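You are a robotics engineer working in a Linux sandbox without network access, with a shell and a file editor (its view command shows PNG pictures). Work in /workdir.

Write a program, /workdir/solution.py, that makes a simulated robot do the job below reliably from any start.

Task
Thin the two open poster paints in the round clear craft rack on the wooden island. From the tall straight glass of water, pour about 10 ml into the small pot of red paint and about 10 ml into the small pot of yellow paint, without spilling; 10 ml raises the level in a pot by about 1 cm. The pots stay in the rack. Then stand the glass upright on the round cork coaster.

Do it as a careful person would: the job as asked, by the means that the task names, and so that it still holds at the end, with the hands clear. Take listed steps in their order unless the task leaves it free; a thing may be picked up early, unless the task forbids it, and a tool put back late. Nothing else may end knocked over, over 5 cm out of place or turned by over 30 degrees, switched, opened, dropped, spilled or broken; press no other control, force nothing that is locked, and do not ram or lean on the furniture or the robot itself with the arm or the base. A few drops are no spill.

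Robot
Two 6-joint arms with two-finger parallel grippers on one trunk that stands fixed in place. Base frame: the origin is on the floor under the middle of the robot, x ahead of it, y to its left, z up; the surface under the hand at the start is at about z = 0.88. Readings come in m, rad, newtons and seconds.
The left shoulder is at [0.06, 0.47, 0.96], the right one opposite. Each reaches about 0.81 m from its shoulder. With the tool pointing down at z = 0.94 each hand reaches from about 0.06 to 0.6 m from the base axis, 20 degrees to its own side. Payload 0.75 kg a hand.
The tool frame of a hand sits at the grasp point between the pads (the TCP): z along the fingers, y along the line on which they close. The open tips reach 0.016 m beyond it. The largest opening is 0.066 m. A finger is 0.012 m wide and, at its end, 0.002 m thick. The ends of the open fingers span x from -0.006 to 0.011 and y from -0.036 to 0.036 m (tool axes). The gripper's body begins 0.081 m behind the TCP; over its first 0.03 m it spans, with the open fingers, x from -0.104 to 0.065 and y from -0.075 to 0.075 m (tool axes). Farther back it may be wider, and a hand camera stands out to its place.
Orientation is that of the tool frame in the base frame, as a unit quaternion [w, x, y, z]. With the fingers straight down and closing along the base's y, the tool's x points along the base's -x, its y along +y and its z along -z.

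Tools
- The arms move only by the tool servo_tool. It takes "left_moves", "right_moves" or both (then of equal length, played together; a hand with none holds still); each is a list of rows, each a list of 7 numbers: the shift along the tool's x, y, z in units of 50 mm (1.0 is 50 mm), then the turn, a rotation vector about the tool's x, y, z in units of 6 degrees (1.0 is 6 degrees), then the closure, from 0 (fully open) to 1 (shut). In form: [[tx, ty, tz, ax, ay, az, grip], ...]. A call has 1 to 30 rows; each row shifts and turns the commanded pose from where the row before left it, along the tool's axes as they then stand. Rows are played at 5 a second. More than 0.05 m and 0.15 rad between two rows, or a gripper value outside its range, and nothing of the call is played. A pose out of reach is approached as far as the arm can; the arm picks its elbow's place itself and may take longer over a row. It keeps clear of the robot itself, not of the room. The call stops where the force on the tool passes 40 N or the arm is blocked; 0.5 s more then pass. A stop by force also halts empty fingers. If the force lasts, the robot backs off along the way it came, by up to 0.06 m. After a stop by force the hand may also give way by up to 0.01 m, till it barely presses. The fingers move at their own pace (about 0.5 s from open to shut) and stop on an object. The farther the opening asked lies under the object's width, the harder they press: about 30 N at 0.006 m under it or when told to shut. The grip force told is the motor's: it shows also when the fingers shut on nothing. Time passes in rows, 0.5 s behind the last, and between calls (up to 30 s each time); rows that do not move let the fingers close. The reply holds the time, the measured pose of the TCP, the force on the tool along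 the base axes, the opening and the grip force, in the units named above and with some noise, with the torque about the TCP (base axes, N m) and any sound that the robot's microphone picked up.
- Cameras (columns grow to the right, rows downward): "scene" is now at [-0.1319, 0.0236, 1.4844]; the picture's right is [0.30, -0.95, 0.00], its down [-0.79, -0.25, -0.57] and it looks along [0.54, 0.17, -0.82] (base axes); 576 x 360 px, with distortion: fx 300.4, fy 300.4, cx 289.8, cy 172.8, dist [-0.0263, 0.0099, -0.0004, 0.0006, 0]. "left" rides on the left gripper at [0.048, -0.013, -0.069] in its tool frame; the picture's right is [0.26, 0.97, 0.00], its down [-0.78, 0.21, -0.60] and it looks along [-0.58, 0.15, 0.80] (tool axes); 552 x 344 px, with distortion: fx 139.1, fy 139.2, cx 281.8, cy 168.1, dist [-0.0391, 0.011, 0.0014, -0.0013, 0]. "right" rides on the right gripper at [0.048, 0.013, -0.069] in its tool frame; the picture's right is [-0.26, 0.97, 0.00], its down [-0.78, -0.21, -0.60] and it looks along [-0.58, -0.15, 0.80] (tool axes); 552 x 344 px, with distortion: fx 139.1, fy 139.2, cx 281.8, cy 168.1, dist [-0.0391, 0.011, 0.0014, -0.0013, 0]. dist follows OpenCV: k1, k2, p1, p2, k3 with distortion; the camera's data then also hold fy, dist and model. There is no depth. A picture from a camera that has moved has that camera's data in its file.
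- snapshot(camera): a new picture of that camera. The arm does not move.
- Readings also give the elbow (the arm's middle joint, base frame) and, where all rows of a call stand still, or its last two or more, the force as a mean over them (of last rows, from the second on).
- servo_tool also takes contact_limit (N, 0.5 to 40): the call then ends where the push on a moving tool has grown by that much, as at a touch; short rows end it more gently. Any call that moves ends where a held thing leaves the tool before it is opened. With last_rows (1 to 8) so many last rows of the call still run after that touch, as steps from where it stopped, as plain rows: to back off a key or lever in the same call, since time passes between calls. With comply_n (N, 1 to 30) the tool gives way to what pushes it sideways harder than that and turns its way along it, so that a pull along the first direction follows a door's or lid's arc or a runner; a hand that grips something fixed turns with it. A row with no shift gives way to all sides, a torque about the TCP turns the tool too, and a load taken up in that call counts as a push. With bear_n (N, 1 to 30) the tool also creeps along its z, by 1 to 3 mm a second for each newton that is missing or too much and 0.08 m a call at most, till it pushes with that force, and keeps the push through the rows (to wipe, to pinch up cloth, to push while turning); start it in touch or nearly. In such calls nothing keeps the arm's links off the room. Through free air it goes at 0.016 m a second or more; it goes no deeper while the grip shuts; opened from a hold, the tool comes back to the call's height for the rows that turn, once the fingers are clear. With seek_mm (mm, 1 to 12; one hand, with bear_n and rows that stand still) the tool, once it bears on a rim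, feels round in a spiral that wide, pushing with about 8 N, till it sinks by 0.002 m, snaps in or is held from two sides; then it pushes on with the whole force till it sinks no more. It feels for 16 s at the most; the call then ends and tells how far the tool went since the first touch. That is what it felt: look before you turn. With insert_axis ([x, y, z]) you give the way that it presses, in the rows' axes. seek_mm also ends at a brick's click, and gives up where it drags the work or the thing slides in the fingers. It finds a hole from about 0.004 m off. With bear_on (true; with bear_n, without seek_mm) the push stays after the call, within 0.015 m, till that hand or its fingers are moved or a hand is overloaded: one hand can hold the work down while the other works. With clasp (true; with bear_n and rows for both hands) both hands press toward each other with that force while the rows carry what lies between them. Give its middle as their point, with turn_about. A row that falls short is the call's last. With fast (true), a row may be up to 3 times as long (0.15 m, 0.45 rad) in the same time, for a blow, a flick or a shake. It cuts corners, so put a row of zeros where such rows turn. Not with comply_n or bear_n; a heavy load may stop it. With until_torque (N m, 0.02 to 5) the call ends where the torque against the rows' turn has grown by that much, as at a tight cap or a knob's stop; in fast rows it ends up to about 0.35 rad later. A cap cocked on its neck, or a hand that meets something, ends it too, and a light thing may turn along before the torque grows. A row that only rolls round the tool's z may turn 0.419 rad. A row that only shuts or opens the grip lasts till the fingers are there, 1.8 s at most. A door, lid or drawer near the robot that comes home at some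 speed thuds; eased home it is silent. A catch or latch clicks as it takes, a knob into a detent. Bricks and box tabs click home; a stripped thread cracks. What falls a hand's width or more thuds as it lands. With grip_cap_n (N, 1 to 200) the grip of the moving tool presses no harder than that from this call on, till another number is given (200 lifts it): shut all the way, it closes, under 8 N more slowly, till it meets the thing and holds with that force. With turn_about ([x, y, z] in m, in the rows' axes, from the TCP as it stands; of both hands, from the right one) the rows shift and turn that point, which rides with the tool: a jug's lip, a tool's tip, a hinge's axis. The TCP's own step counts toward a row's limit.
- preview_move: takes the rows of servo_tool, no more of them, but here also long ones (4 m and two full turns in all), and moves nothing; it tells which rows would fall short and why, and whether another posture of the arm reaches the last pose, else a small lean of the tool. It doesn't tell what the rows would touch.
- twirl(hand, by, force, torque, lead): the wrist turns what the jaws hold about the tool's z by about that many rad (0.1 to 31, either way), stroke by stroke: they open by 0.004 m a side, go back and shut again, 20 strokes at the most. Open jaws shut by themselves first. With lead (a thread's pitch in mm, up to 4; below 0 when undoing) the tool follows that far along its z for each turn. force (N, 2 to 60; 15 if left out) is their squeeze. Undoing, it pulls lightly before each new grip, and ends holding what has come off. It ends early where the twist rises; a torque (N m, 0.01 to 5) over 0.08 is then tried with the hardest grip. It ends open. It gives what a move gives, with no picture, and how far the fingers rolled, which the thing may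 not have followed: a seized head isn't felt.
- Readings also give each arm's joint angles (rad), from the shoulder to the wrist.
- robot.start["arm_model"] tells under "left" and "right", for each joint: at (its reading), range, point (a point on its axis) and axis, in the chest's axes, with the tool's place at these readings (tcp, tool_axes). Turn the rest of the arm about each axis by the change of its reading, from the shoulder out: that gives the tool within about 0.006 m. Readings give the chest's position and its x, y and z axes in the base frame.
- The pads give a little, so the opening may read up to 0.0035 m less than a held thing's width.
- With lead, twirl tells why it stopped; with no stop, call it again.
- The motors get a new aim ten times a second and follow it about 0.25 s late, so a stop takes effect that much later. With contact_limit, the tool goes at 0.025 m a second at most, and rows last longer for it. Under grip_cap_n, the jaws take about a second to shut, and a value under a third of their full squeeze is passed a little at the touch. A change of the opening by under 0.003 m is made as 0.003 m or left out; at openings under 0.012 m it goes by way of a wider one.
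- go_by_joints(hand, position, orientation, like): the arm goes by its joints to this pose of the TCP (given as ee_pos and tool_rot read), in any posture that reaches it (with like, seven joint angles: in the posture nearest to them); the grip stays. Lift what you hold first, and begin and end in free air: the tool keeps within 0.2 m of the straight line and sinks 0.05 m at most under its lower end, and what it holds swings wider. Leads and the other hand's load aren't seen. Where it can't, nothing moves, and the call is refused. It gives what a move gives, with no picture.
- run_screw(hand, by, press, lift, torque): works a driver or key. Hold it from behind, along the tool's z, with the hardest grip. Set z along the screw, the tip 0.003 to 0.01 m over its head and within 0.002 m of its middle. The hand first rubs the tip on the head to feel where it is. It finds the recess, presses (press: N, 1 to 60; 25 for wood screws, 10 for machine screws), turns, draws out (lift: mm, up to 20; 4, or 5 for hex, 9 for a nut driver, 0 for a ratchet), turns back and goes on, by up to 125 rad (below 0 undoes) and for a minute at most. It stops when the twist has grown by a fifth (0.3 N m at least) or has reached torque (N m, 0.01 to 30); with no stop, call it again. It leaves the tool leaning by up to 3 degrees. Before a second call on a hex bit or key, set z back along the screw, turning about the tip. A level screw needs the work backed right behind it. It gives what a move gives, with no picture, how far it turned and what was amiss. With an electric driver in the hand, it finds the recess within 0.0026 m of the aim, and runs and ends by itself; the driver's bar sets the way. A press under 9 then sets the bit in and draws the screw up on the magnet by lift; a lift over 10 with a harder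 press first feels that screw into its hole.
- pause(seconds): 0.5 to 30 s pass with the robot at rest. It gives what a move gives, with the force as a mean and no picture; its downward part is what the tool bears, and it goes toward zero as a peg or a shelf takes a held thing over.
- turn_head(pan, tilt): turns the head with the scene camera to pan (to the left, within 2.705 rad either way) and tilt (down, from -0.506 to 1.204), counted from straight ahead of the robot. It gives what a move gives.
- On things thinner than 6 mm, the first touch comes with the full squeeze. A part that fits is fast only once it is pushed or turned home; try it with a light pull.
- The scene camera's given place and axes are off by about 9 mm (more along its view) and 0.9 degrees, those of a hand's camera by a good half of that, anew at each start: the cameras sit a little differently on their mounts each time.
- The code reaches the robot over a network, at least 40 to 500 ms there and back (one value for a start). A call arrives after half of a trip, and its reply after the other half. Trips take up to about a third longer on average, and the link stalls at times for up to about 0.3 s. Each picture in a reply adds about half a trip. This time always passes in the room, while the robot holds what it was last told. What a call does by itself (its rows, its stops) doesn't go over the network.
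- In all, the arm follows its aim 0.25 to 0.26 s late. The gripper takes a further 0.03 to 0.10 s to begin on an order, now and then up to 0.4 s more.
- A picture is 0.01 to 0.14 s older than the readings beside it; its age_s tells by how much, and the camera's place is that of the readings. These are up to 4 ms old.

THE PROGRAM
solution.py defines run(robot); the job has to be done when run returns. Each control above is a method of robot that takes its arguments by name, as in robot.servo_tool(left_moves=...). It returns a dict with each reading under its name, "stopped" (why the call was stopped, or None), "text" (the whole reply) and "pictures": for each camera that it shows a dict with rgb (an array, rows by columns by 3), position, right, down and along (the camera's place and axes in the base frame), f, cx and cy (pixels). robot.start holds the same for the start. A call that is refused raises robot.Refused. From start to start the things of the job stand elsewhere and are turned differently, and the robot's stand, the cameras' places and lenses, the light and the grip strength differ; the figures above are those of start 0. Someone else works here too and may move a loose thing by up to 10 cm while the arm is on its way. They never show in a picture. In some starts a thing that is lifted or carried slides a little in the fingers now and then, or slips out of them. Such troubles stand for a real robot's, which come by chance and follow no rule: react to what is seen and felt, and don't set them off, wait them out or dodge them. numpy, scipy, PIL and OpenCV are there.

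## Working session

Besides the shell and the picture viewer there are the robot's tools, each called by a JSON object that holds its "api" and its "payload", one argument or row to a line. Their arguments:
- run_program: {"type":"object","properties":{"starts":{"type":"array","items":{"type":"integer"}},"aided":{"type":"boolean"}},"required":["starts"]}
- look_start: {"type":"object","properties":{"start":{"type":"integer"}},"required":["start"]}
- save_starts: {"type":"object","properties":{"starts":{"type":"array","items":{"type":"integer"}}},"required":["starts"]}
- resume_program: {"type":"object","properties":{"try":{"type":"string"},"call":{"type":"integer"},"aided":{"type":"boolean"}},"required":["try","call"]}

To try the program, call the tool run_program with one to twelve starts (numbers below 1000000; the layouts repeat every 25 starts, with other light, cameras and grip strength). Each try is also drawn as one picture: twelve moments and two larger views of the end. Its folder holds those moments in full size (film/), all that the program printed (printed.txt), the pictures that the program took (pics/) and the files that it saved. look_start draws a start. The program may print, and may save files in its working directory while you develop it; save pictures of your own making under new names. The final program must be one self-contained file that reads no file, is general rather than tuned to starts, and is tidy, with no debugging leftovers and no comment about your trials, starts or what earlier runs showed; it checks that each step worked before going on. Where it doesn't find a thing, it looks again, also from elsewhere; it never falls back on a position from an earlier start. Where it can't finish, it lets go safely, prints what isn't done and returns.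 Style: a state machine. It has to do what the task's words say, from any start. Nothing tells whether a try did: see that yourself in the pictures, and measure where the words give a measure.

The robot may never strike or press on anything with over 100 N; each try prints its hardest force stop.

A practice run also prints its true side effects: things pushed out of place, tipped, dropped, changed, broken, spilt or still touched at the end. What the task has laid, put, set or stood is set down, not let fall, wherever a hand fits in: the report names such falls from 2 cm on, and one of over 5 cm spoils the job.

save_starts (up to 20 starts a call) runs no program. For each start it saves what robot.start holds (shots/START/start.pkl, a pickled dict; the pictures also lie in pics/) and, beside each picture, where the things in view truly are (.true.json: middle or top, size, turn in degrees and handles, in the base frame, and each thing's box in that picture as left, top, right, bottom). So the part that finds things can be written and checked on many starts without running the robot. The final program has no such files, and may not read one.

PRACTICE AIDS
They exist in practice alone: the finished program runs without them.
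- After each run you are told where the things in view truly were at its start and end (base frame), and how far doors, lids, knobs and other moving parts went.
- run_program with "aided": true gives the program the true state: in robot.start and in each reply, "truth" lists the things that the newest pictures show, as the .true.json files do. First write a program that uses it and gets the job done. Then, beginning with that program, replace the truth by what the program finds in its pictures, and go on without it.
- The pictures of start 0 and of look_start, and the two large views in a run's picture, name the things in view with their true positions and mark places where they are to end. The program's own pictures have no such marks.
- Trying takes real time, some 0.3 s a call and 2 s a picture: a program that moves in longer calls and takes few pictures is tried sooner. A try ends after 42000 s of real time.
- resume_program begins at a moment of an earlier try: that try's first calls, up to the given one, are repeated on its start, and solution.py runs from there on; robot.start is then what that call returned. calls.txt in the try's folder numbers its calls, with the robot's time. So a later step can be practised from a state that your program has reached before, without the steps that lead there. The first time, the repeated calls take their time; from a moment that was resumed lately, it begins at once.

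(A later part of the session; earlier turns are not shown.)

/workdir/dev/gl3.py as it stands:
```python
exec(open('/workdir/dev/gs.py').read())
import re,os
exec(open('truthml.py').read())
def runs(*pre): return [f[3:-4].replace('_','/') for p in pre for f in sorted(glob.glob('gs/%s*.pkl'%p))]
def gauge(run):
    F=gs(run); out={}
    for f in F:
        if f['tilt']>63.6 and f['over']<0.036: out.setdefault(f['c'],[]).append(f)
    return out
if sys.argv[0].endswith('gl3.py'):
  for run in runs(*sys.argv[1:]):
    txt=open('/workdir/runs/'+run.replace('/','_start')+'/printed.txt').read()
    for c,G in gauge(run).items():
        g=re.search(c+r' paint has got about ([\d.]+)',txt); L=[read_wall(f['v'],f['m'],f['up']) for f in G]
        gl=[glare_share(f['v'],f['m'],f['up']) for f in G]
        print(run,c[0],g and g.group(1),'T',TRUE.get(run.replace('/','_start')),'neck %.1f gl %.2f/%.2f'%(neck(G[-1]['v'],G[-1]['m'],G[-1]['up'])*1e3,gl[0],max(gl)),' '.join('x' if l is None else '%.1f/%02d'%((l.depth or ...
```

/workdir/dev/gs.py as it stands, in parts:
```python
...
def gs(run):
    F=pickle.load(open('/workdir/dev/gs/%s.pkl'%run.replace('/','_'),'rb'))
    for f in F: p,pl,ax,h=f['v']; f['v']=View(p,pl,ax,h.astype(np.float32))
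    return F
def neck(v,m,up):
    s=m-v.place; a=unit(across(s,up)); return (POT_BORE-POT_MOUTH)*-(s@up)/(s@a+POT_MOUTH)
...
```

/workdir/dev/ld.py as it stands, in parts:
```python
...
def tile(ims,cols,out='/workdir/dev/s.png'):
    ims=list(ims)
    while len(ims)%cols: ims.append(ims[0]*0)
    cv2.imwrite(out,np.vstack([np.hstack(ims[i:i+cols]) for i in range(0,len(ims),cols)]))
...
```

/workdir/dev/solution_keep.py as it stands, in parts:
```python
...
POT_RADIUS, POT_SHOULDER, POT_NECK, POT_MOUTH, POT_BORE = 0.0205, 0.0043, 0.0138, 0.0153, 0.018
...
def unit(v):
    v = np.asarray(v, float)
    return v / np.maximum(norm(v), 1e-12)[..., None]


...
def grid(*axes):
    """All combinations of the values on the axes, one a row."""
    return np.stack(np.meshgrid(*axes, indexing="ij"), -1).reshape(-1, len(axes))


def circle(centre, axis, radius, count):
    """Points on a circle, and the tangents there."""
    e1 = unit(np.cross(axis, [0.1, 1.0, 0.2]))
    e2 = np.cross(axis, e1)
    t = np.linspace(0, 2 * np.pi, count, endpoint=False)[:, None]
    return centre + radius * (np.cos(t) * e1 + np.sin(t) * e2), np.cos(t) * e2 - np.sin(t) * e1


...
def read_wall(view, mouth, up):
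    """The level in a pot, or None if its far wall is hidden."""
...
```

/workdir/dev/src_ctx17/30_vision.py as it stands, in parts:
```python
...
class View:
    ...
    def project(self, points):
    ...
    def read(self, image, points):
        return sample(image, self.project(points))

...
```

View /workdir/dev/s.png

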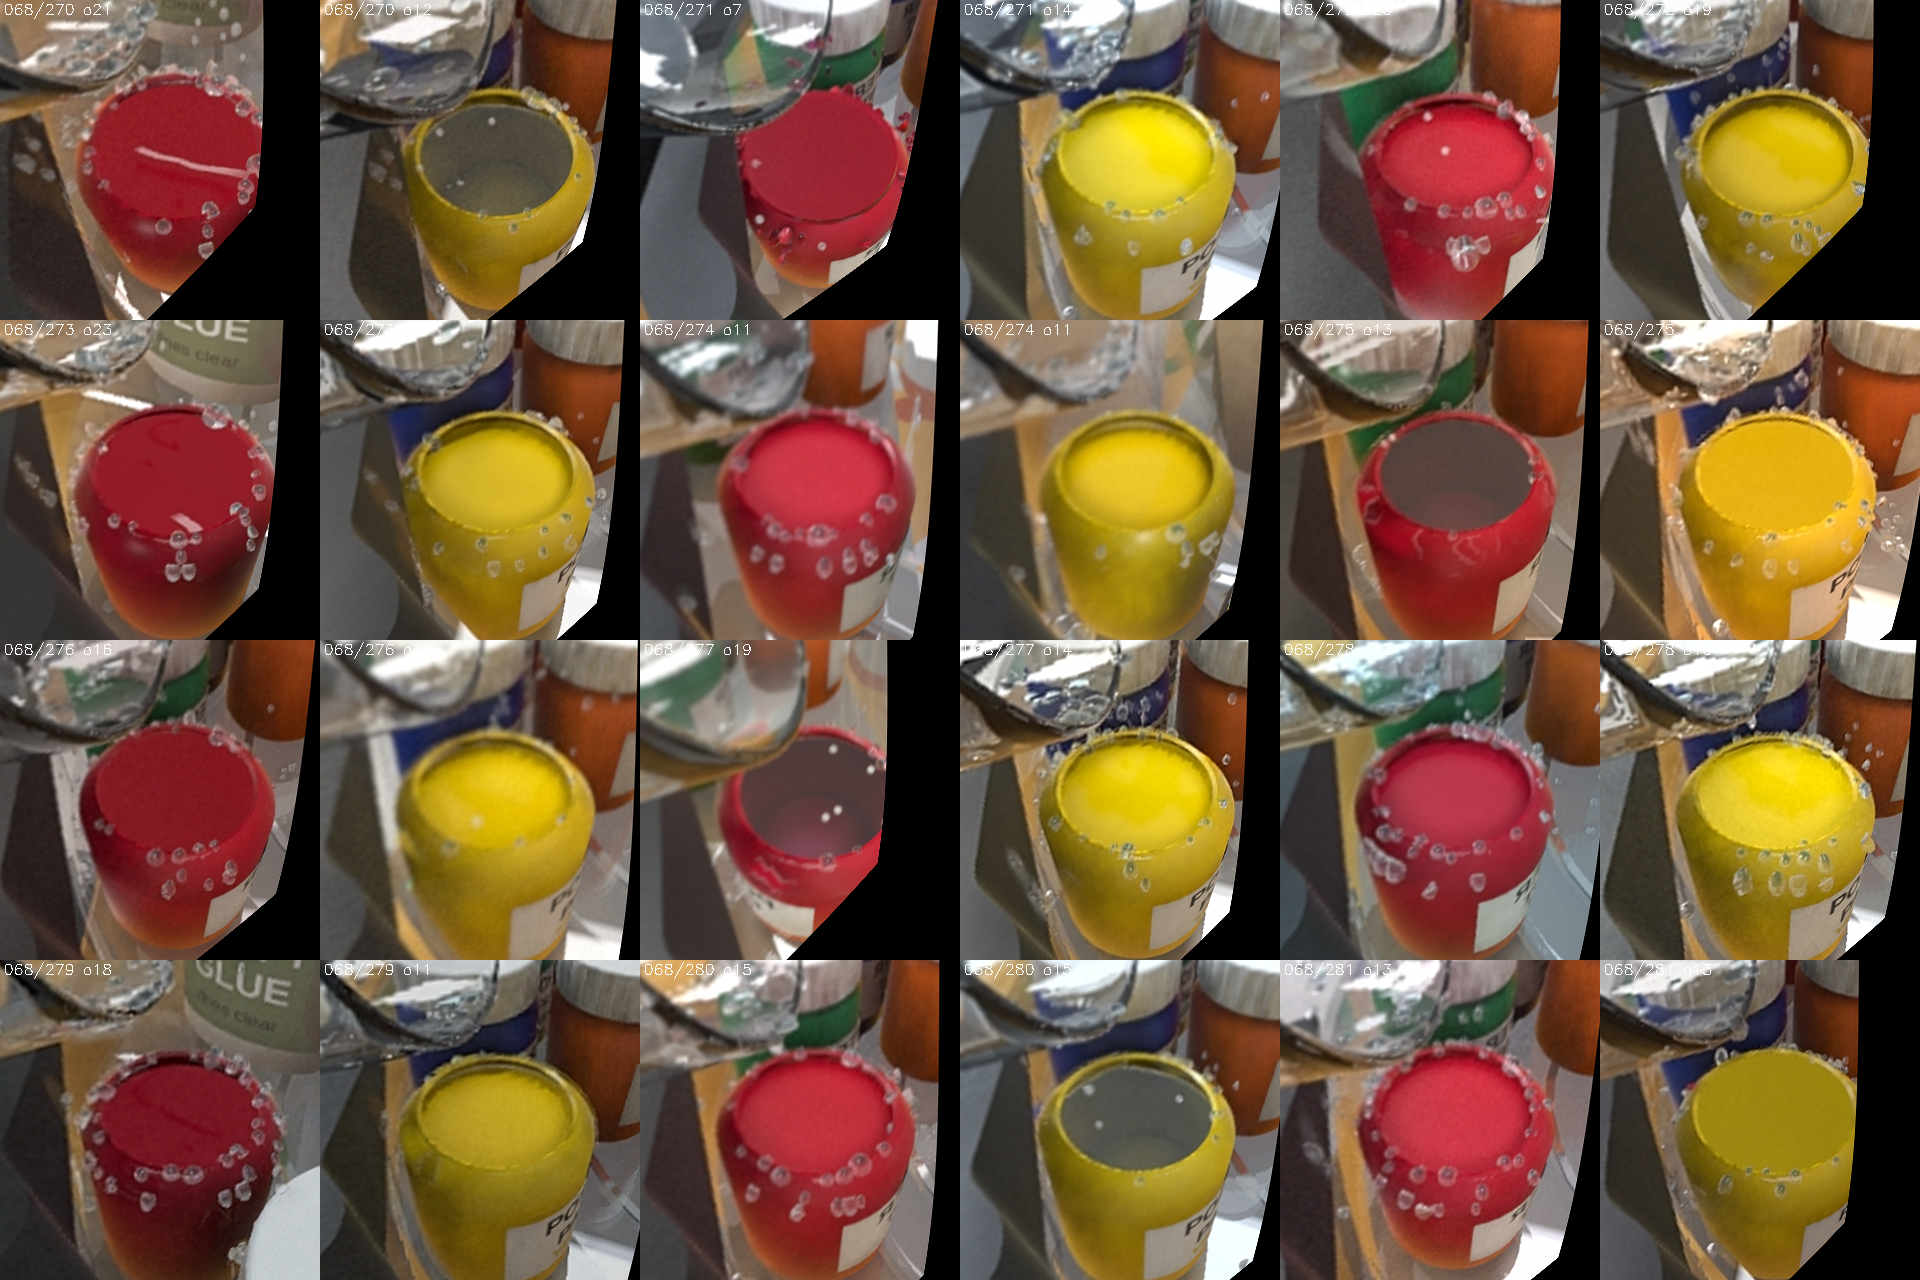

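```bash
cd /workdir/dev; cat truthml.py; ls gs | tr '\n' ' '; cat gcv.py; cat gs.py; cat gset.py; cat oseq.py; python gcv.py 210 9 240 068/271:r 068/275:r 068/275:y 068/277:r 068/281:y 065/260:y
```

```text
FULL={141:87,142:108,143:106,144:116,145:95,146:113,147:108,149:99,152:97,155:106,156:91,181:104}
REST={'030_start141':77,'030_start142':97,'030_start143':97,'030_start144':107,'030_start145':88,'030_start146':104,'030_start147':98,'030_start149':90,'030_start152':91,'030_start156':83,'030_start181':96}
REST.update({'031_start%d'%k:v for k,v in {141:73,142:94,143:92,144:102,146:99,147:96,149:85,152:86,155:95,156:79,181:90}.items()})
REST.update({'032_start%d'%k:v for k,v in {141:76,142:97,143:98,144:104,145:85,146:104,147:96,149:90,152:86,155:100,156:84,181:96}.items()})
TRUE={r:FULL[int(r[9:])]-v for r,v in REST.items()}

REST.update({'033_start%d'%k:v for k,v in {141:76,142:97,143:97,144:104,145:83,146:105,147:100,149:91,152:84,155:96,156:79,181:97}.items()})
TRUE={r:FULL[int(r[9:])]-v for r,v in REST.items()}
030_144.pkl 030_145.pkl 031_181.pkl 032_141.pkl 032_142.pkl 032_143.pkl 032_144.pkl 032_145.pkl 032_146.pkl 032_147.pkl 032_149.pkl 032_152.pkl 032_155.pkl 032_156.pkl 032_181.pkl 033_141.pkl 033_142.pkl 033_143.pkl 033_144.pkl 033_145.pkl 033_146.pkl 033_147.pkl 033_149.pkl 033_152.pkl 033_155.pkl 033_156.pkl 033_181.pkl 034_200.pkl 034_201.pkl 034_202.pkl 034_203.pkl 034_204.pkl 034_205.pkl 034_206.pkl 034_207.pkl 034_208.pkl 034_209.pkl 034_210.pkl 034_211.pkl 035_212.pkl 035_213.pkl 035_214.pkl 035_215.pkl 035_216.pkl 035_217.pkl 035_218.pkl 035_219.pkl 035_220.pkl 035_221.pkl 035_222.pkl 035_223.pkl 036_116.pkl 036_141.pkl 036_16.pkl 036_216.pkl 037_212.pkl 037_216.pkl 038_143.pkl 038_147.pkl 038_149.pkl 038_212.pkl 039_224.pkl 039_225.pkl 039_226.pkl 039_227.pkl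 039_228.pkl 039_229.pkl 039_230.pkl 039_231.pkl 039_232.pkl 039_233.pkl 039_234.pkl 039_235.pkl 040_227.pkl 040_232.pkl 040_236.pkl 040_237.pkl 040_238.pkl 040_239.pkl 040_240.pkl 040_241.pkl 040_242.pkl 040_243.pkl 040_244.pkl 040_245.pkl 058_246.pkl 058_247.pkl 058_248.pkl 058_249.pkl 058_250.pkl 058_251.pkl 058_252.pkl 058_253.pkl 058_254.pkl 058_255.pkl 058_256.pkl 058_257.pkl 065_258.pkl 065_259.pkl 065_260.pkl 065_261.pkl 065_262.pkl 065_263.pkl 065_264.pkl 065_265.pkl 065_266.pkl 065_267.pkl 065_268.pkl 065_269.pkl 068_270.pkl 068_271.pkl 068_272.pkl 068_273.pkl 068_274.pkl 068_275.pkl 068_276.pkl 068_277.pkl 068_278.pkl 068_279.pkl 068_280.pkl 068_281.pkl # cached gauge frames, zoomed about the pot
import sys; a=sys.argv[1:]; sys.argv=['x']
exec(open('/workdir/dev/gs.py').read())
S=int(a[0]); cols=int(a[1]); span=int(a[2]); ims=[]
for spec in a[3:]:
    r,c,*ns=spec.split(':'); c={'r':'red','y':'yellow'}[c]
    for f in gs(r):
        if f['c']!=c or (ns and str(f['n']) not in ns[0].split(',')): continue
        v=f['v']; ce=v.project(f['m'][None])[0]
        up=v.axes@UP; ang=np.degrees(np.arctan2(up[0],-up[1])); M=cv2.getRotationMatrix2D(tuple(ce),ang,S/span); M[:,2]+=np.array([S/2,S*0.45])-ce
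        im=cv2.warpAffine(np.ascontiguousarray(v.rgb[...,::-1]).astype(np.uint8),M,(S,S),flags=cv2.INTER_CUBIC); cv2.putText(im,'%s %d o%.0f'%(r[4:],f['n'],f['over']*1e3),(3,14),0,0.5,(255,255,255),1); ims.append(im)
tile(ims,cols); print(len(ims))
exec(open('/workdir/dev/ld.py').read())
def gs(run):
    F=pickle.load(open('/workdir/dev/gs/%s.pkl'%run.replace('/','_'),'rb'))
    for f in F: p,pl,ax,h=f['v']; f['v']=View(p,pl,ax,h.astype(np.float32))
    return F
def neck(v,m,up):
    s=m-v.place; a=unit(across(s,up)); return (POT_BORE-POT_MOUTH)*-(s@up)/(s@a+POT_MOUTH)
def glare_share(v,m,up):
    a=unit(across(m-v.place,up)); sp=grid(np.arange(-0.012,0.0125,0.001),np.arange(-0.012,0.0125,0.001)); sp=m+sp[norm(sp)<0.0125]@[a,np.cross(up,a)]; sp=sp[v.shows(sp)]
    return (v.read(smooth(v.rgb.min(2),0.9),sp)>=GLARE).mean() if len(sp) else -1
def ls(l): return 'none' if l is None else 'd%4.1f sh%5.2f surf%.2f un%.2f'%((l.depth or 0)*1e3,l.shade,l.surface,l.unevenness)
if sys.argv[0].endswith('gs.py'):
    for run in sys.argv[1:]:
        print(run)
        for f in gs(run): print(f['n'],f['c'],f['hand'],'tilt %.1f over %.0f seen %.2f neck %.1f glare %.2f'%(f['tilt'],f['over']*1e3,f['s'],neck(f['v'],f['m'],f['up'])*1e3,glare_share(f['v'],f['m'],f['up'])),ls(read_wall(f['v'],f['m'],f['up'])))
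# gauge frames of final-build tries, from the pictures alone
exec(open('/workdir/dev/rp.py').read())
import os
def one(run):
    f='/workdir/dev/gs/%s.pkl'%run.replace('/','_')
    if os.path.exists(f): return run,'have'
    r=Rec(run); hold=USUAL_HOLD; out=[]; m=None; prev=None
    for fn in r.files:
        n=int(fn.split('/')[-1].split('_')[0])
        if n==0: continue
        p,T,nv=r.nominal(fn)
        if not 45*DEG<tilt_of(USUAL_HOLD,T)<85*DEG or p[2]>TABLE+0.15: m=None; hold=USUAL_HOLD; continue
        v,hd,sc,p,T=r.get(n,hold)
        if sc<0.3: continue
        hold=hd; axes=tilted(hold,T,POUR_TILT); axis=axes@hold.axis
        lip=p+axes@hold.rim-GLASS_RADIUS*unit(across(UP,axis))
        if m is None or s<0.25:
            g=at_height(lip+LIP_BACK*unit(across(axis,UP)),POT_TOP); best=None
            for c in('red','yellow'):
                mm,ax,s=fit_pot(v,c,g,UP,0.025)
                if best is None or s>best[2]: best=(mm,ax,s,c)
            m,up,s,c=best; k=0
        m,ax,s=fit_pot(v,c,m,up,0.008 if k<3 else 0); k+=1
        if k<5: up=unit(up+0.5*(ax-up)); m,ax,s=fit_pot(v,c,m,up)
        v.hidden=v.hidden.astype(np.uint8)
        out.append(dict(n=n,c=c,v=(v.picture,v.place,v.axes,v.hidden),m=m,up=up,s=s,tilt=tilt_of(hold,T,up)/DEG,over=(lip-m)@up,hand=fn.split('_')[-1][:-4]))
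    pickle.dump(out,open(f,'wb')); return run,len(out)
if __name__=='__main__':
    os.makedirs('gs',exist_ok=True)
    from multiprocessing import Pool
    runs=[d.split('/')[-1].replace('_start','/') for p in sys.argv[1:] for d in sorted(glob.glob('/workdir/runs/%s*'%p))]
    for r in Pool(2).imap(one,runs): print(r,flush=True)
import sys; a=sys.argv[1:]; sys.argv=['x']
exec(open('/workdir/dev/gl3.py').read())
for run in runs(*a):
    d='/workdir/runs/'+run.replace('/','_start')
    pics=sorted({int(f.split('/')[-1].split('_')[0]) for f in glob.glob(d+'/pics/*.png')}-{0})
    snaps=[int(l.split()[0]) for l in open(d+'/calls.txt') if 'snapshot' in l]
    c=dict(zip(pics,snaps)); prev=dict(zip(snaps[1:],snaps))
    for col in('red','yellow'):
        F=[f for f in gs(run) if f['c']==col]
        if not F: continue
        s=''
        for f in F:
            k=c[f['n']]; n=k-prev[k]-1; l=read_wall(f['v'],f['m'],f['up'])
            s+=' %s%.0f(%s)'%('*'*min(n-1,5),f['over']*1e3,'x' if l is None else '%.0f'%((l.depth or 0)*1e3))
        print(run,col[0],F[0]['hand'][0],s)
90
```

View /workdir/dev/s.png

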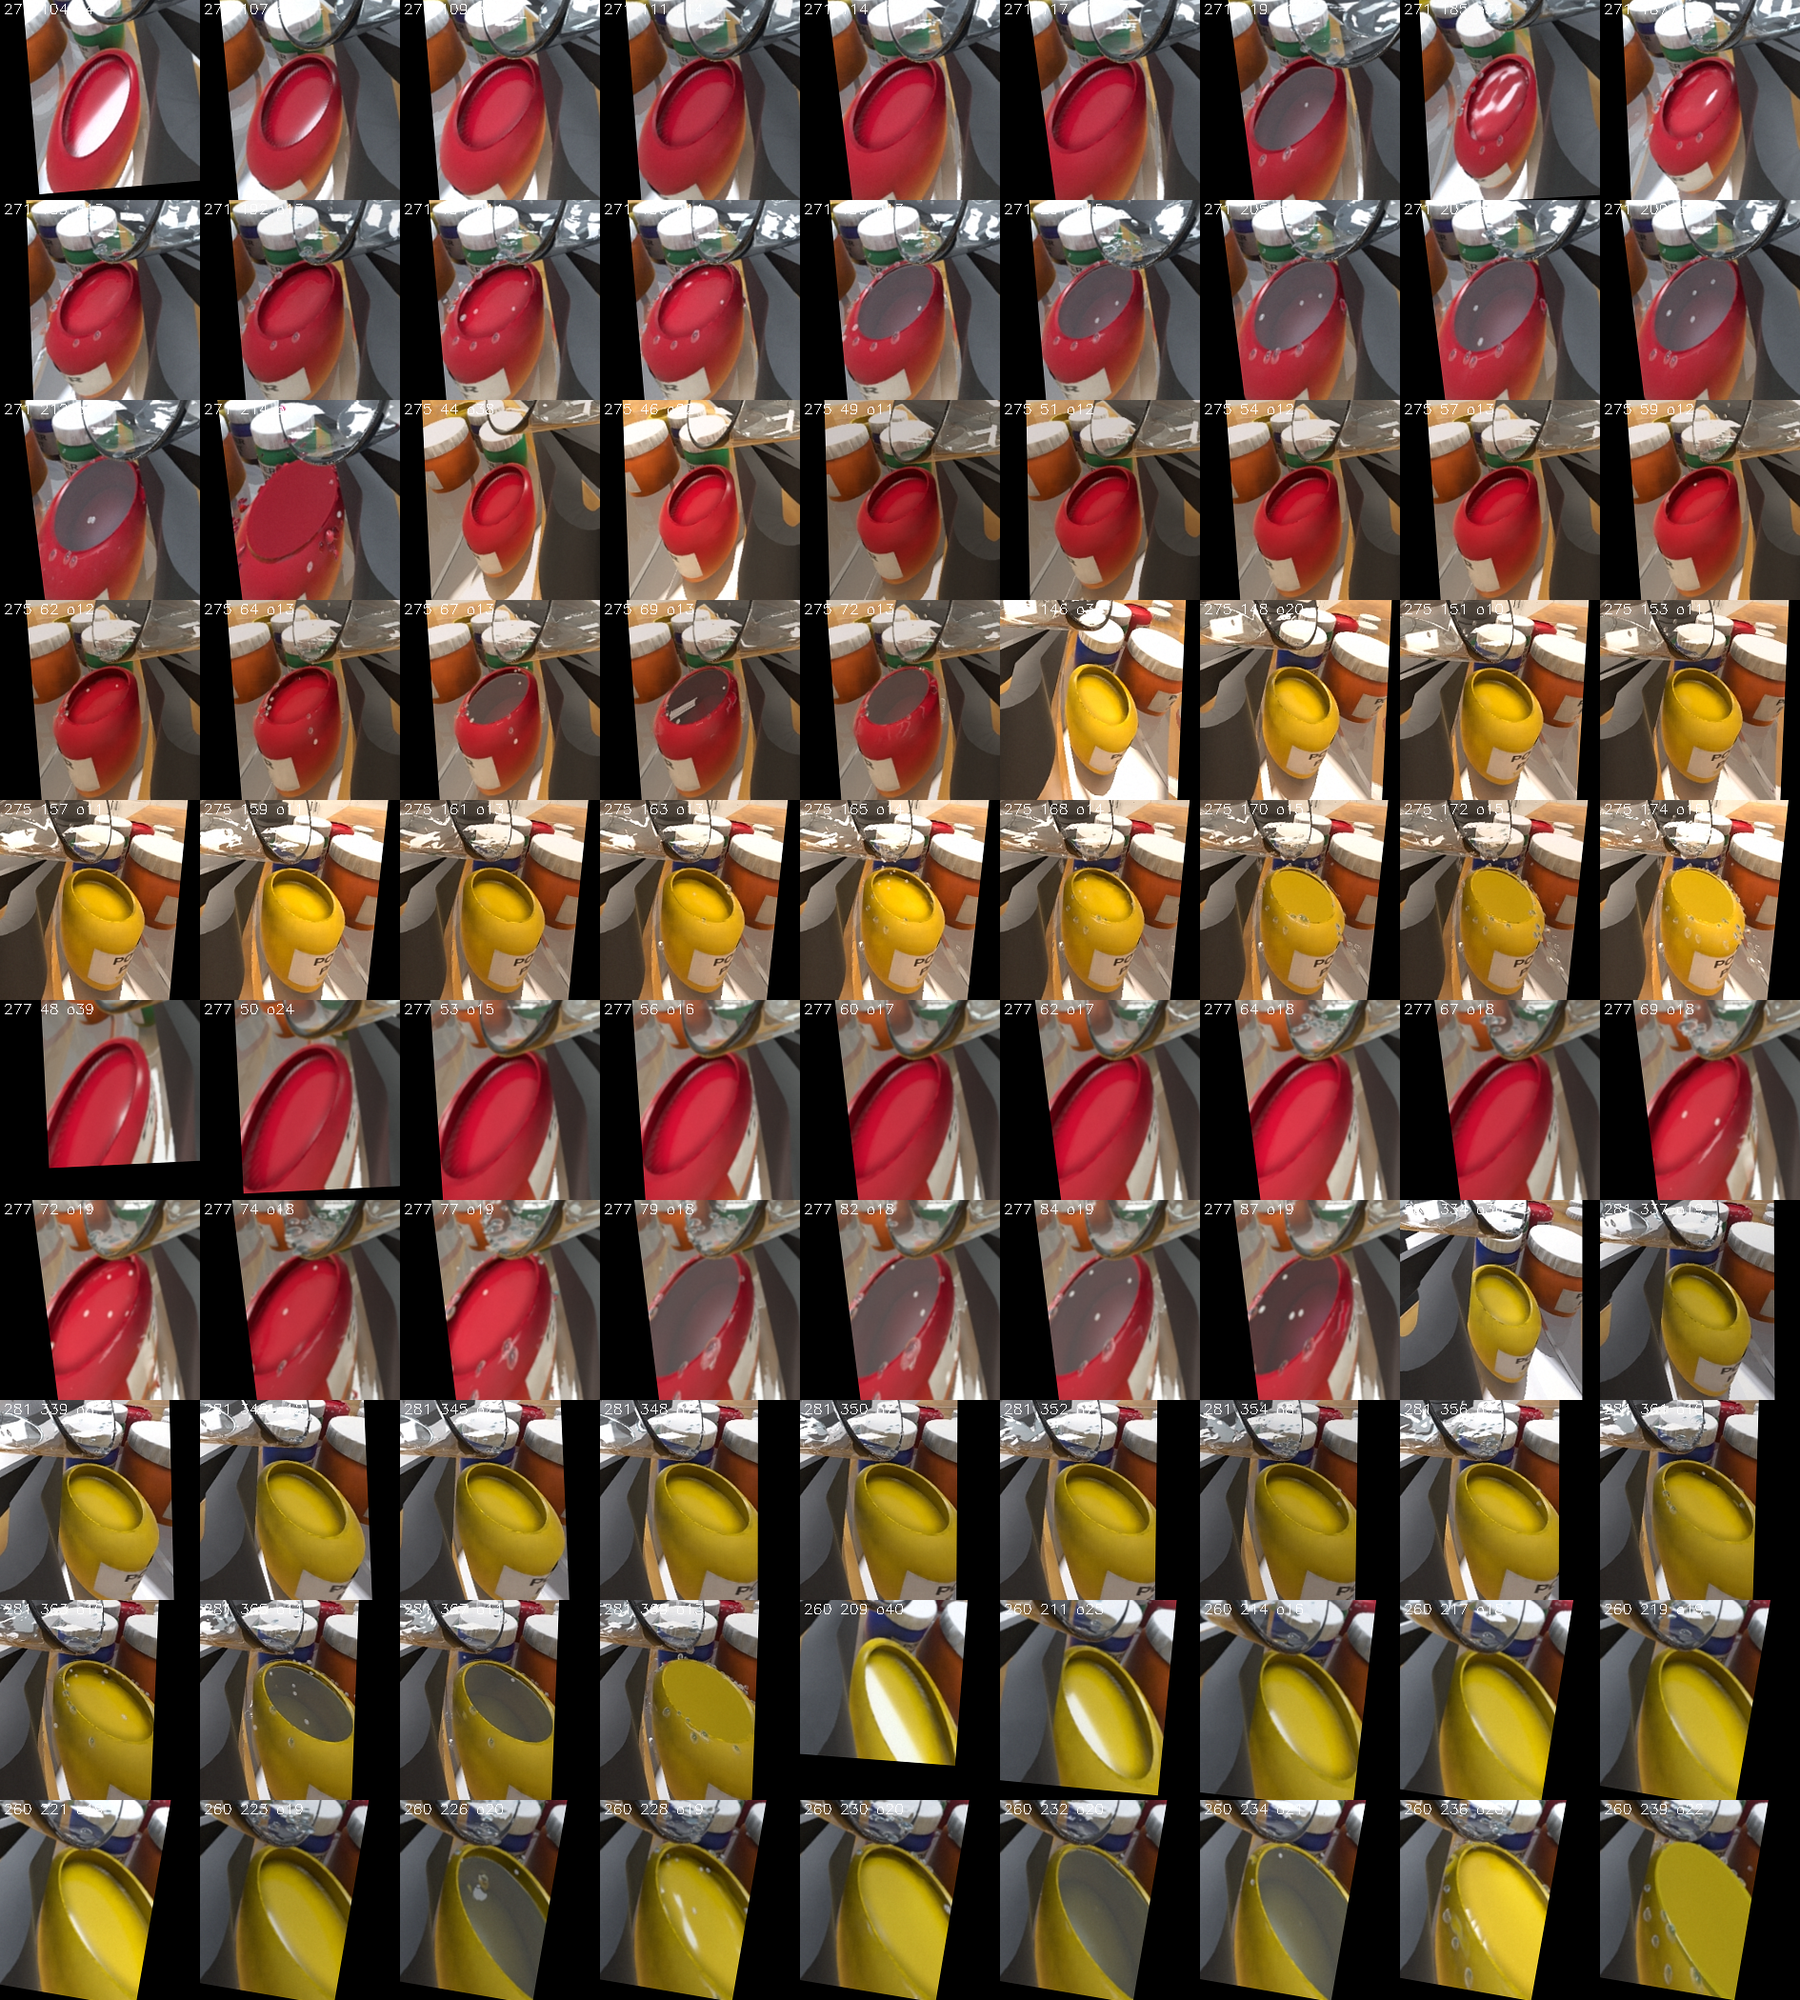

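```bash
cd /workdir/dev; sed -n '/^def paintness/,/^def /p' src/30_vision.py; cat > rect.py <<'EOF'
# gauge frames, rectified about the pot's mouth
import sys; a=sys.argv[1:]; sys.argv=['x']
exec(open('/workdir/dev/gl3.py').read())
def rect(f,S,label=''):
    v=f['v']; m,up=f['m'],f['up']; ahead=unit(m-v.place); side=unit(np.cross(ahead,up)); vu=np.cross(side,ahead)
    side=side*(1 if f['hand']=='right' else -1); H=int(S*0.8)
    g=grid(np.linspace(0.018,-0.014,H),np.linspace(-0.02,0.02,S)); P=m+g[:,:1]*vu+g[:,1:]*side
    uv=v.project(P).reshape(H,S,2).astype(np.float32)
    im=cv2.remap(np.ascontiguousarray(v.rgb[...,::-1]).astype(np.uint8),uv[...,0],uv[...,1],cv2.INTER_CUBIC)
    for X in circle(m,up,POT_MOUTH,24)[0]:
        d=X-v.place; Y=v.place+d*((m-v.place)@ahead)/(d@ahead)-m
        cv2.circle(im,(int((Y@side+0.02)/0.04*S),int((0.018-Y@vu)/0.032*H)),1,(255,255,0),-1)
    cv2.putText(im,label,(3,14),0,0.5,(255,255,255),1); return im
if __name__=='__main__' and a:
    S=int(a[0]); ims=[]
    for spec in a[2:]:
        r,c,n0,n1=spec.split(':'); c={'r':'red','y':'yellow'}[c]
        for f in gs(r):
            if f['c']==c and int(n0)<=f['n']<=int(n1):
                l=read_wall(f['v'],f['m'],f['up']); ims.append(rect(f,S,'%s %d %s'%(r[4:],f['n'],'x' if l is None else '%.1f/%02d'%((l.depth or 0)*1e3,100*l.shade))))
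    tile(ims,int(a[1]))
EOF
python rect.py 320 6 068/271:r:117:119 068/271:r:192:214 068/277:r:77:87 068/275:r:64:72 068/281:y:363:369 068/275:y:168:174
```

```text
def paintness(rgb, colour):
    """How much each pixel has the colour of a paint, from 0 to 1."""
    r, g, b = np.moveaxis(rgb.astype(np.float32), -1, 0)
    excess = r - g - np.maximum(g - b, 0) if colour == "red" else g - b - 1.5 * np.abs(0.86 * r - g)
    return np.clip(excess / (r + 15), 0, 1)


def paleness(view, centre=WORK_MIDDLE, reach=0.3):
```

View /workdir/dev/s.png

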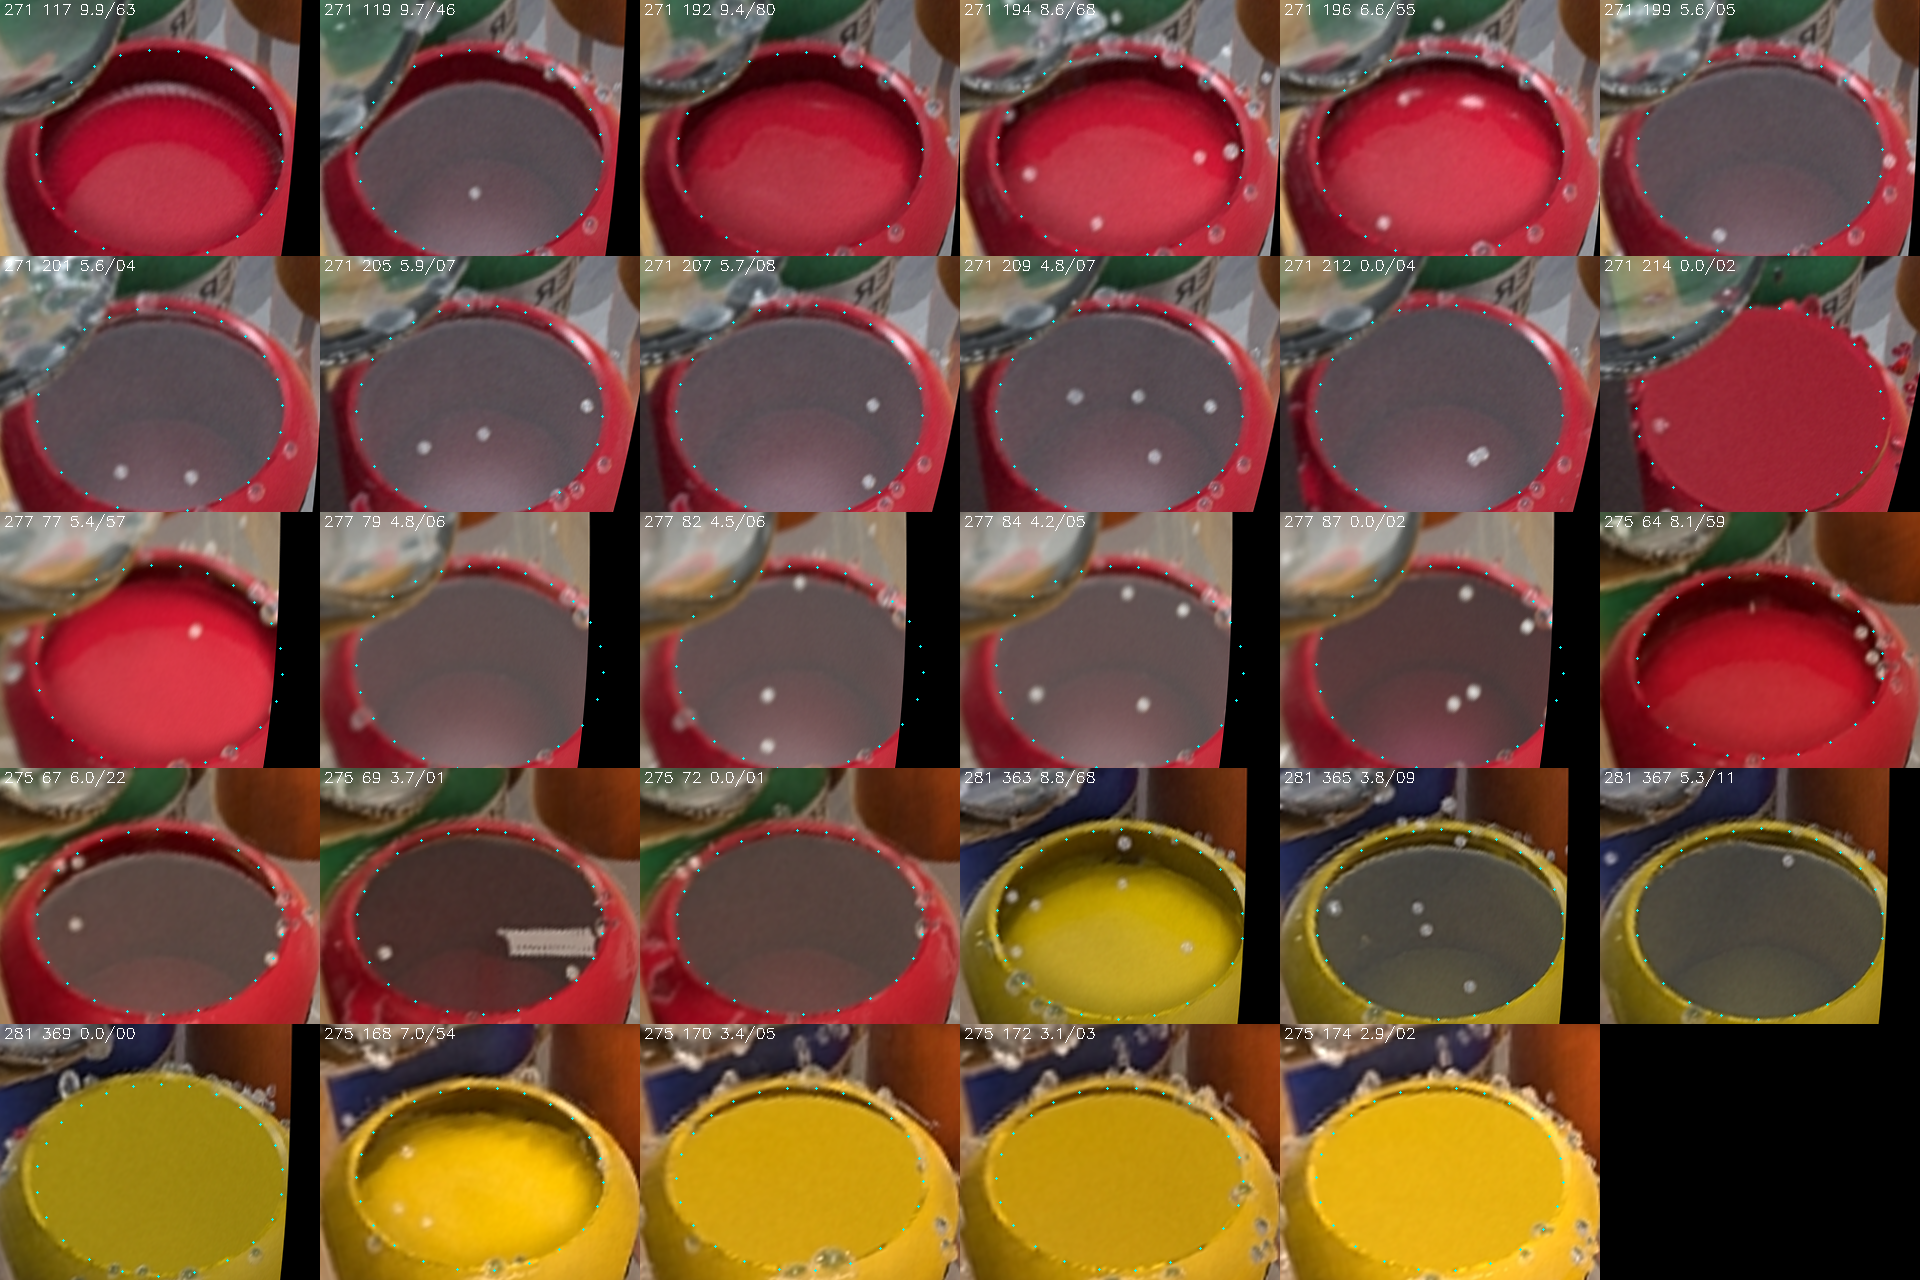

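```bash
cd /workdir/dev; python gl3.py 030 031 032 033; python gl3.py 058_248 058_256 058_246; cat > dry.py <<'EOF'
import sys; a=sys.argv[1:]; sys.argv=['x']
exec(open('/workdir/dev/gl3.py').read())
R={}
for run in runs(*a):
    for c,G in gauge(run).items():
        L=[read_wall(f['v'],f['m'],f['up']) for f in G if f['tilt']>65]
        L=[l for l in L if l and l.depth and not l.dazzling]
        if L and L[0].depth>0.008: R.setdefault((c,G[0]['hand']),[]).append((L[0].depth*1e3,neck(G[0]['v'],G[0]['m'],G[0]['up'])*1e3))
for k,v in R.items():
    v=np.array(v); print(k,len(v),'%.2f +- %.2f'%(v[:,0].mean(),v[:,0].std()),np.percentile(v[:,0],[0,10,50,90,100]),'slope vs neck',np.polyfit(v[:,1],v[:,0],1))
EOF
python dry.py 03 04 05 06
```

```text
030/144 r 9.5 T 9 neck 2.9 gl 0.00/0.00 10.6/63 10.9/62 8.1/71 4.2/12 0.0/04 0.0/01
030/145 r 10.4 T 7 neck 3.0 gl 0.00/0.04 9.2/75 9.4/73 9.4/74 7.9/75 0.0/01 0.0/00
031/181 y 10.2 T 14 neck 2.8 gl 0.00/0.00 3.6/37 3.6/34 3.7/33 3.9/36 0.0/00 0.0/00
032/141 r 8.9 T 11 neck 2.3 gl 0.00/0.00 10.2/61 9.2/66 7.0/56 5.4/47 5.9/27 3.8/14
032/142 r 10.2 T 11 neck 2.6 gl 0.00/0.00 10.4/64 8.9/63 6.4/35 4.3/16 3.3/03 0.0/00
032/143 y 7.6 T 8 neck 2.6 gl 0.00/0.00 12.0/71 12.3/71 8.2/67 7.1/60 5.5/19 4.3/09
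032/144 y 8.3 T 12 neck 2.8 gl 0.00/0.00 11.8/89 11.8/90 11.3/87 7.4/74 5.8/38 0.0/00
032/145 y 9.2 T 10 neck 2.5 gl 0.00/0.01 9.7/76 9.1/70 7.9/65 6.5/52 4.9/30 0.0/01
032/146 r 6.4 T 9 neck 2.9 gl 0.00/0.00 10.4/63 10.4/64 10.2/82 8.7/81 4.8/57 4.2/36
032/147 r 11.2 T 12 neck 2.4 gl 0.00/0.00 10.4/64 10.2/62 9.6/67 4.7/45 3.9/08 0.0/01
032/149 r 10.3 T 9 neck 3.0 gl 0.00/0.00 9.9/60 8.8/71 5.5/54 6.1/33 6.3/30 0.0/00
032/152 r 9.4 T 11 neck 3.2 gl 0.00/0.00 9.7/85 7.8/76 5.6/62 4.9/46 4.9/23 4.9/10
032/155 y 5.4 T 6 neck 2.9 gl 0.00/0.00 12.5/92 10.8/92 10.9/91 9.2/92 8.1/86 6.6/76
032/156 y 7.5 T 7 neck 2.7 gl 0.00/0.00 10.8/76 8.6/71 8.7/69 6.6/55 6.1/49 7.1/42
032/181 y 7.7 T 8 neck 2.9 gl 0.00/0.01 9.8/77 9.2/76 7.4/34 6.0/23 5.1/12 3.8/03
033/141 y 10.5 T 11 neck 3.0 gl 0.00/0.00 7.7/69 7.3/69 6.6/60 6.1/58 4.6/04 0.0/03
033/142 y 10.0 T 11 neck 2.9 gl 0.00/0.00 11.8/73 9.3/73 7.6/63 6.5/48 6.4/38 4.4/16
033/143 r 10.3 T 9 neck 2.6 gl 0.00/0.00 9.7/61 9.7/62 6.2/52 5.6/41 0.0/01 0.0/00
033/144 r 12.7 T 12 neck 2.6 gl 0.00/0.00 8.1/62 7.6/62 6.9/66 4.7/52 4.1/20 0.0/00
033/145 r 10.1 T 12 neck 3.2 gl 0.00/0.02 7.7/80 4.7/15 4.3/10 0.0/02 0.0/00 0.0/00
033/146 y 9.3 T 8 neck 2.3 gl 0.00/0.00 8.2/62 7.0/58 6.8/53 6.1/48 3.9/38 5.7/07
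033/147 y 9.2 T 8 neck 2.6 gl 0.00/0.00 6.8/53 4.1/39 4.0/31 3.9/31 4.1/31 4.1/25
033/149 y 9.5 T 8 neck 2.6 gl 0.00/0.00 10.5/49 10.5/49 10.3/47 7.5/39 5.1/27 4.5/22
033/152 y 10.7 T 13 neck 2.2 gl 0.00/0.00 10.5/69 9.3/64 7.8/59 6.5/47 5.5/36 0.0/00
033/155 r 10.1 T 10 neck 2.9 gl 0.00/0.00 9.9/72 8.3/69 5.7/55 5.0/46 3.1/31 5.0/13
033/156 r 9.3 T 12 neck 2.8 gl 0.00/0.01 10.1/61 10.2/60 9.7/72 8.9/74 3.9/03 0.0/00
033/181 r 9.1 T 7 neck 2.9 gl 0.00/0.01 7.7/75 6.9/69 5.7/56 5.8/47 6.5/33 5.9/34
058/248 r 9.0 T None neck 2.3 gl 0.00/0.00 11.8/80 10.5/72 10.3/70 7.8/67 7.3/64 4.2/08
058/248 y 10.2 T None neck 2.6 gl 0.00/0.00 11.7/80 12.0/82 10.8/84 6.5/50 4.7/24 x
058/256 r 8.8 T None neck 2.6 gl 0.00/0.00 10.7/64 10.6/64 10.0/73 6.5/65 4.7/47 5.5/28
058/256 y 10.5 T None neck 2.4 gl 0.00/0.00 11.0/75 11.2/77 11.3/76 11.1/76 10.0/77 0.0/01
058/246 r 10.1 T None neck 2.6 gl 0.00/0.02 10.2/77 9.7/76 7.4/32 4.4/08 3.6/27 0.0/01
058/246 y 9.2 T None neck 2.7 gl 0.00/0.00 11.6/78 10.7/79 6.8/63 5.6/08 5.4/07 0.0/00
('red', 'right') 33 9.97 +- 0.84 [ 8.2  8.5 10.2 10.8 11.1] slope vs neck [-1.4 13.7]
('yellow', 'right') 88 11.70 +- 0.57 [ 8.2 11.1 11.7 12.3 13.2] slope vs neck [-0.2 12.2]
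('red', 'left') 65 10.43 +- 0.44 [ 8.5 10.  10.5 10.8 11.2] slope vs neck [-0.7 12.2]
('yellow', 'left') 5 10.43 +- 0.13 [10.3 10.3 10.4 10.6 10.6] slope vs neck [-0.2 11. ]
```

```bash
cd /workdir/dev; cat > dry2.py <<'EOF'
import sys; b=sys.argv[1:]; sys.argv=['x']
exec(open('/workdir/dev/rect.py').read())
ims=[]
for run in runs(*b):
    for c,G in gauge(run).items():
        G=[f for f in G if f['tilt']>65]
        L=[(f,read_wall(f['v'],f['m'],f['up'])) for f in G]
        K=[(f,l) for f,l in L if l and l.depth and not l.dazzling]
        if K and 0.007<K[0][1].depth<0.00985:
            print(run,c[0],G[0]['hand'][0],' '.join('x' if l is None else '%.1f/%02d'%((l.depth or 0)*1e3,100*l.shade) for f,l in L))
            ims.append(rect(K[0][0],320,'%s %.1f'%(run,K[0][1].depth*1e3)))
        elif K and run in('068/272','068/273','068/279'): ims.append(rect(K[0][0],320,'%s %.1f'%(run,K[0][1].depth*1e3)))
tile(ims,6)
EOF
python dry2.py 03 04 05 06
```

```text
030/145 r r 8.4/60 9.2/75 9.4/73 9.4/74 7.9/75 0.0/01 0.0/00
032/149 r l 9.8/61 9.9/61 9.9/60 8.8/71 5.5/54 6.1/33 6.3/30 0.0/00
033/144 r r 8.2/53 8.1/62 7.6/62
033/145 r r 9.1/80 9.3/82 9.6/76 9.5/77 9.2/85 7.3/77 7.7/80 4.7/15 4.3/10 0.0/02 0.0/00 0.0/00
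033/146 y r 8.2/62
034/200 r l 8.5/72 0.0/01
034/211 r r 9.7/59 7.2/64 5.6/49 4.8/47 2.8/29 0.0/00
035/212 r r 8.5/87 9.2/89 9.4/87 8.0/83 4.6/16 3.8/05 0.0/03 5.1/04 6.8/46 6.0/37 0.0/00
035/217 r l 9.8/73 10.1/74 10.0/73 9.7/73 8.3/83 5.6/68 4.9/45 5.3/30 14.0/03
035/220 r r 8.9/67 8.8/67 8.1/65 9.1/69 8.9/66 7.5/71 6.0/71 5.7/62 5.1/58 3.9/47 3.2/36 4.3/25
037/212 r r 9.7/80 9.5/82 7.0/77 4.6/57
038/149 r l 9.3/63 9.1/61 9.6/62 8.6/74 6.3/60 6.1/33
038/212 r r 9.5/81 9.7/79 9.6/82 8.6/88 0.0/02 5.0/70 3.8/06 0.0/00
039/229 r r 9.7/64 9.7/67 9.5/66 10.0/67 7.7/67 3.4/08 0.0/01
039/234 r r 9.6/81 9.5/84 8.9/73 4.0/21
040/245 r r 8.4/55 8.3/71 7.9/69 7.9/70 8.5/73 7.7/79 3.0/05 0.0/00
058/252 r l 9.4/70 9.2/72 9.4/71 8.5/78 7.6/71 6.0/34 6.3/30 5.3/25
058/254 r r 9.7/67 3.9/42 5.3/55 4.4/48 4.8/44 5.9/36 4.6/17
065/258 r r 8.9/69 7.1/33 4.6/07 3.1/00
068/270 r r 9.4/67 9.1/66 8.9/65 4.4/45 0.0/00 4.4/53 0.0/00
068/281 r l 7.6/68 7.2/72 5.0/57 5.0/20
```

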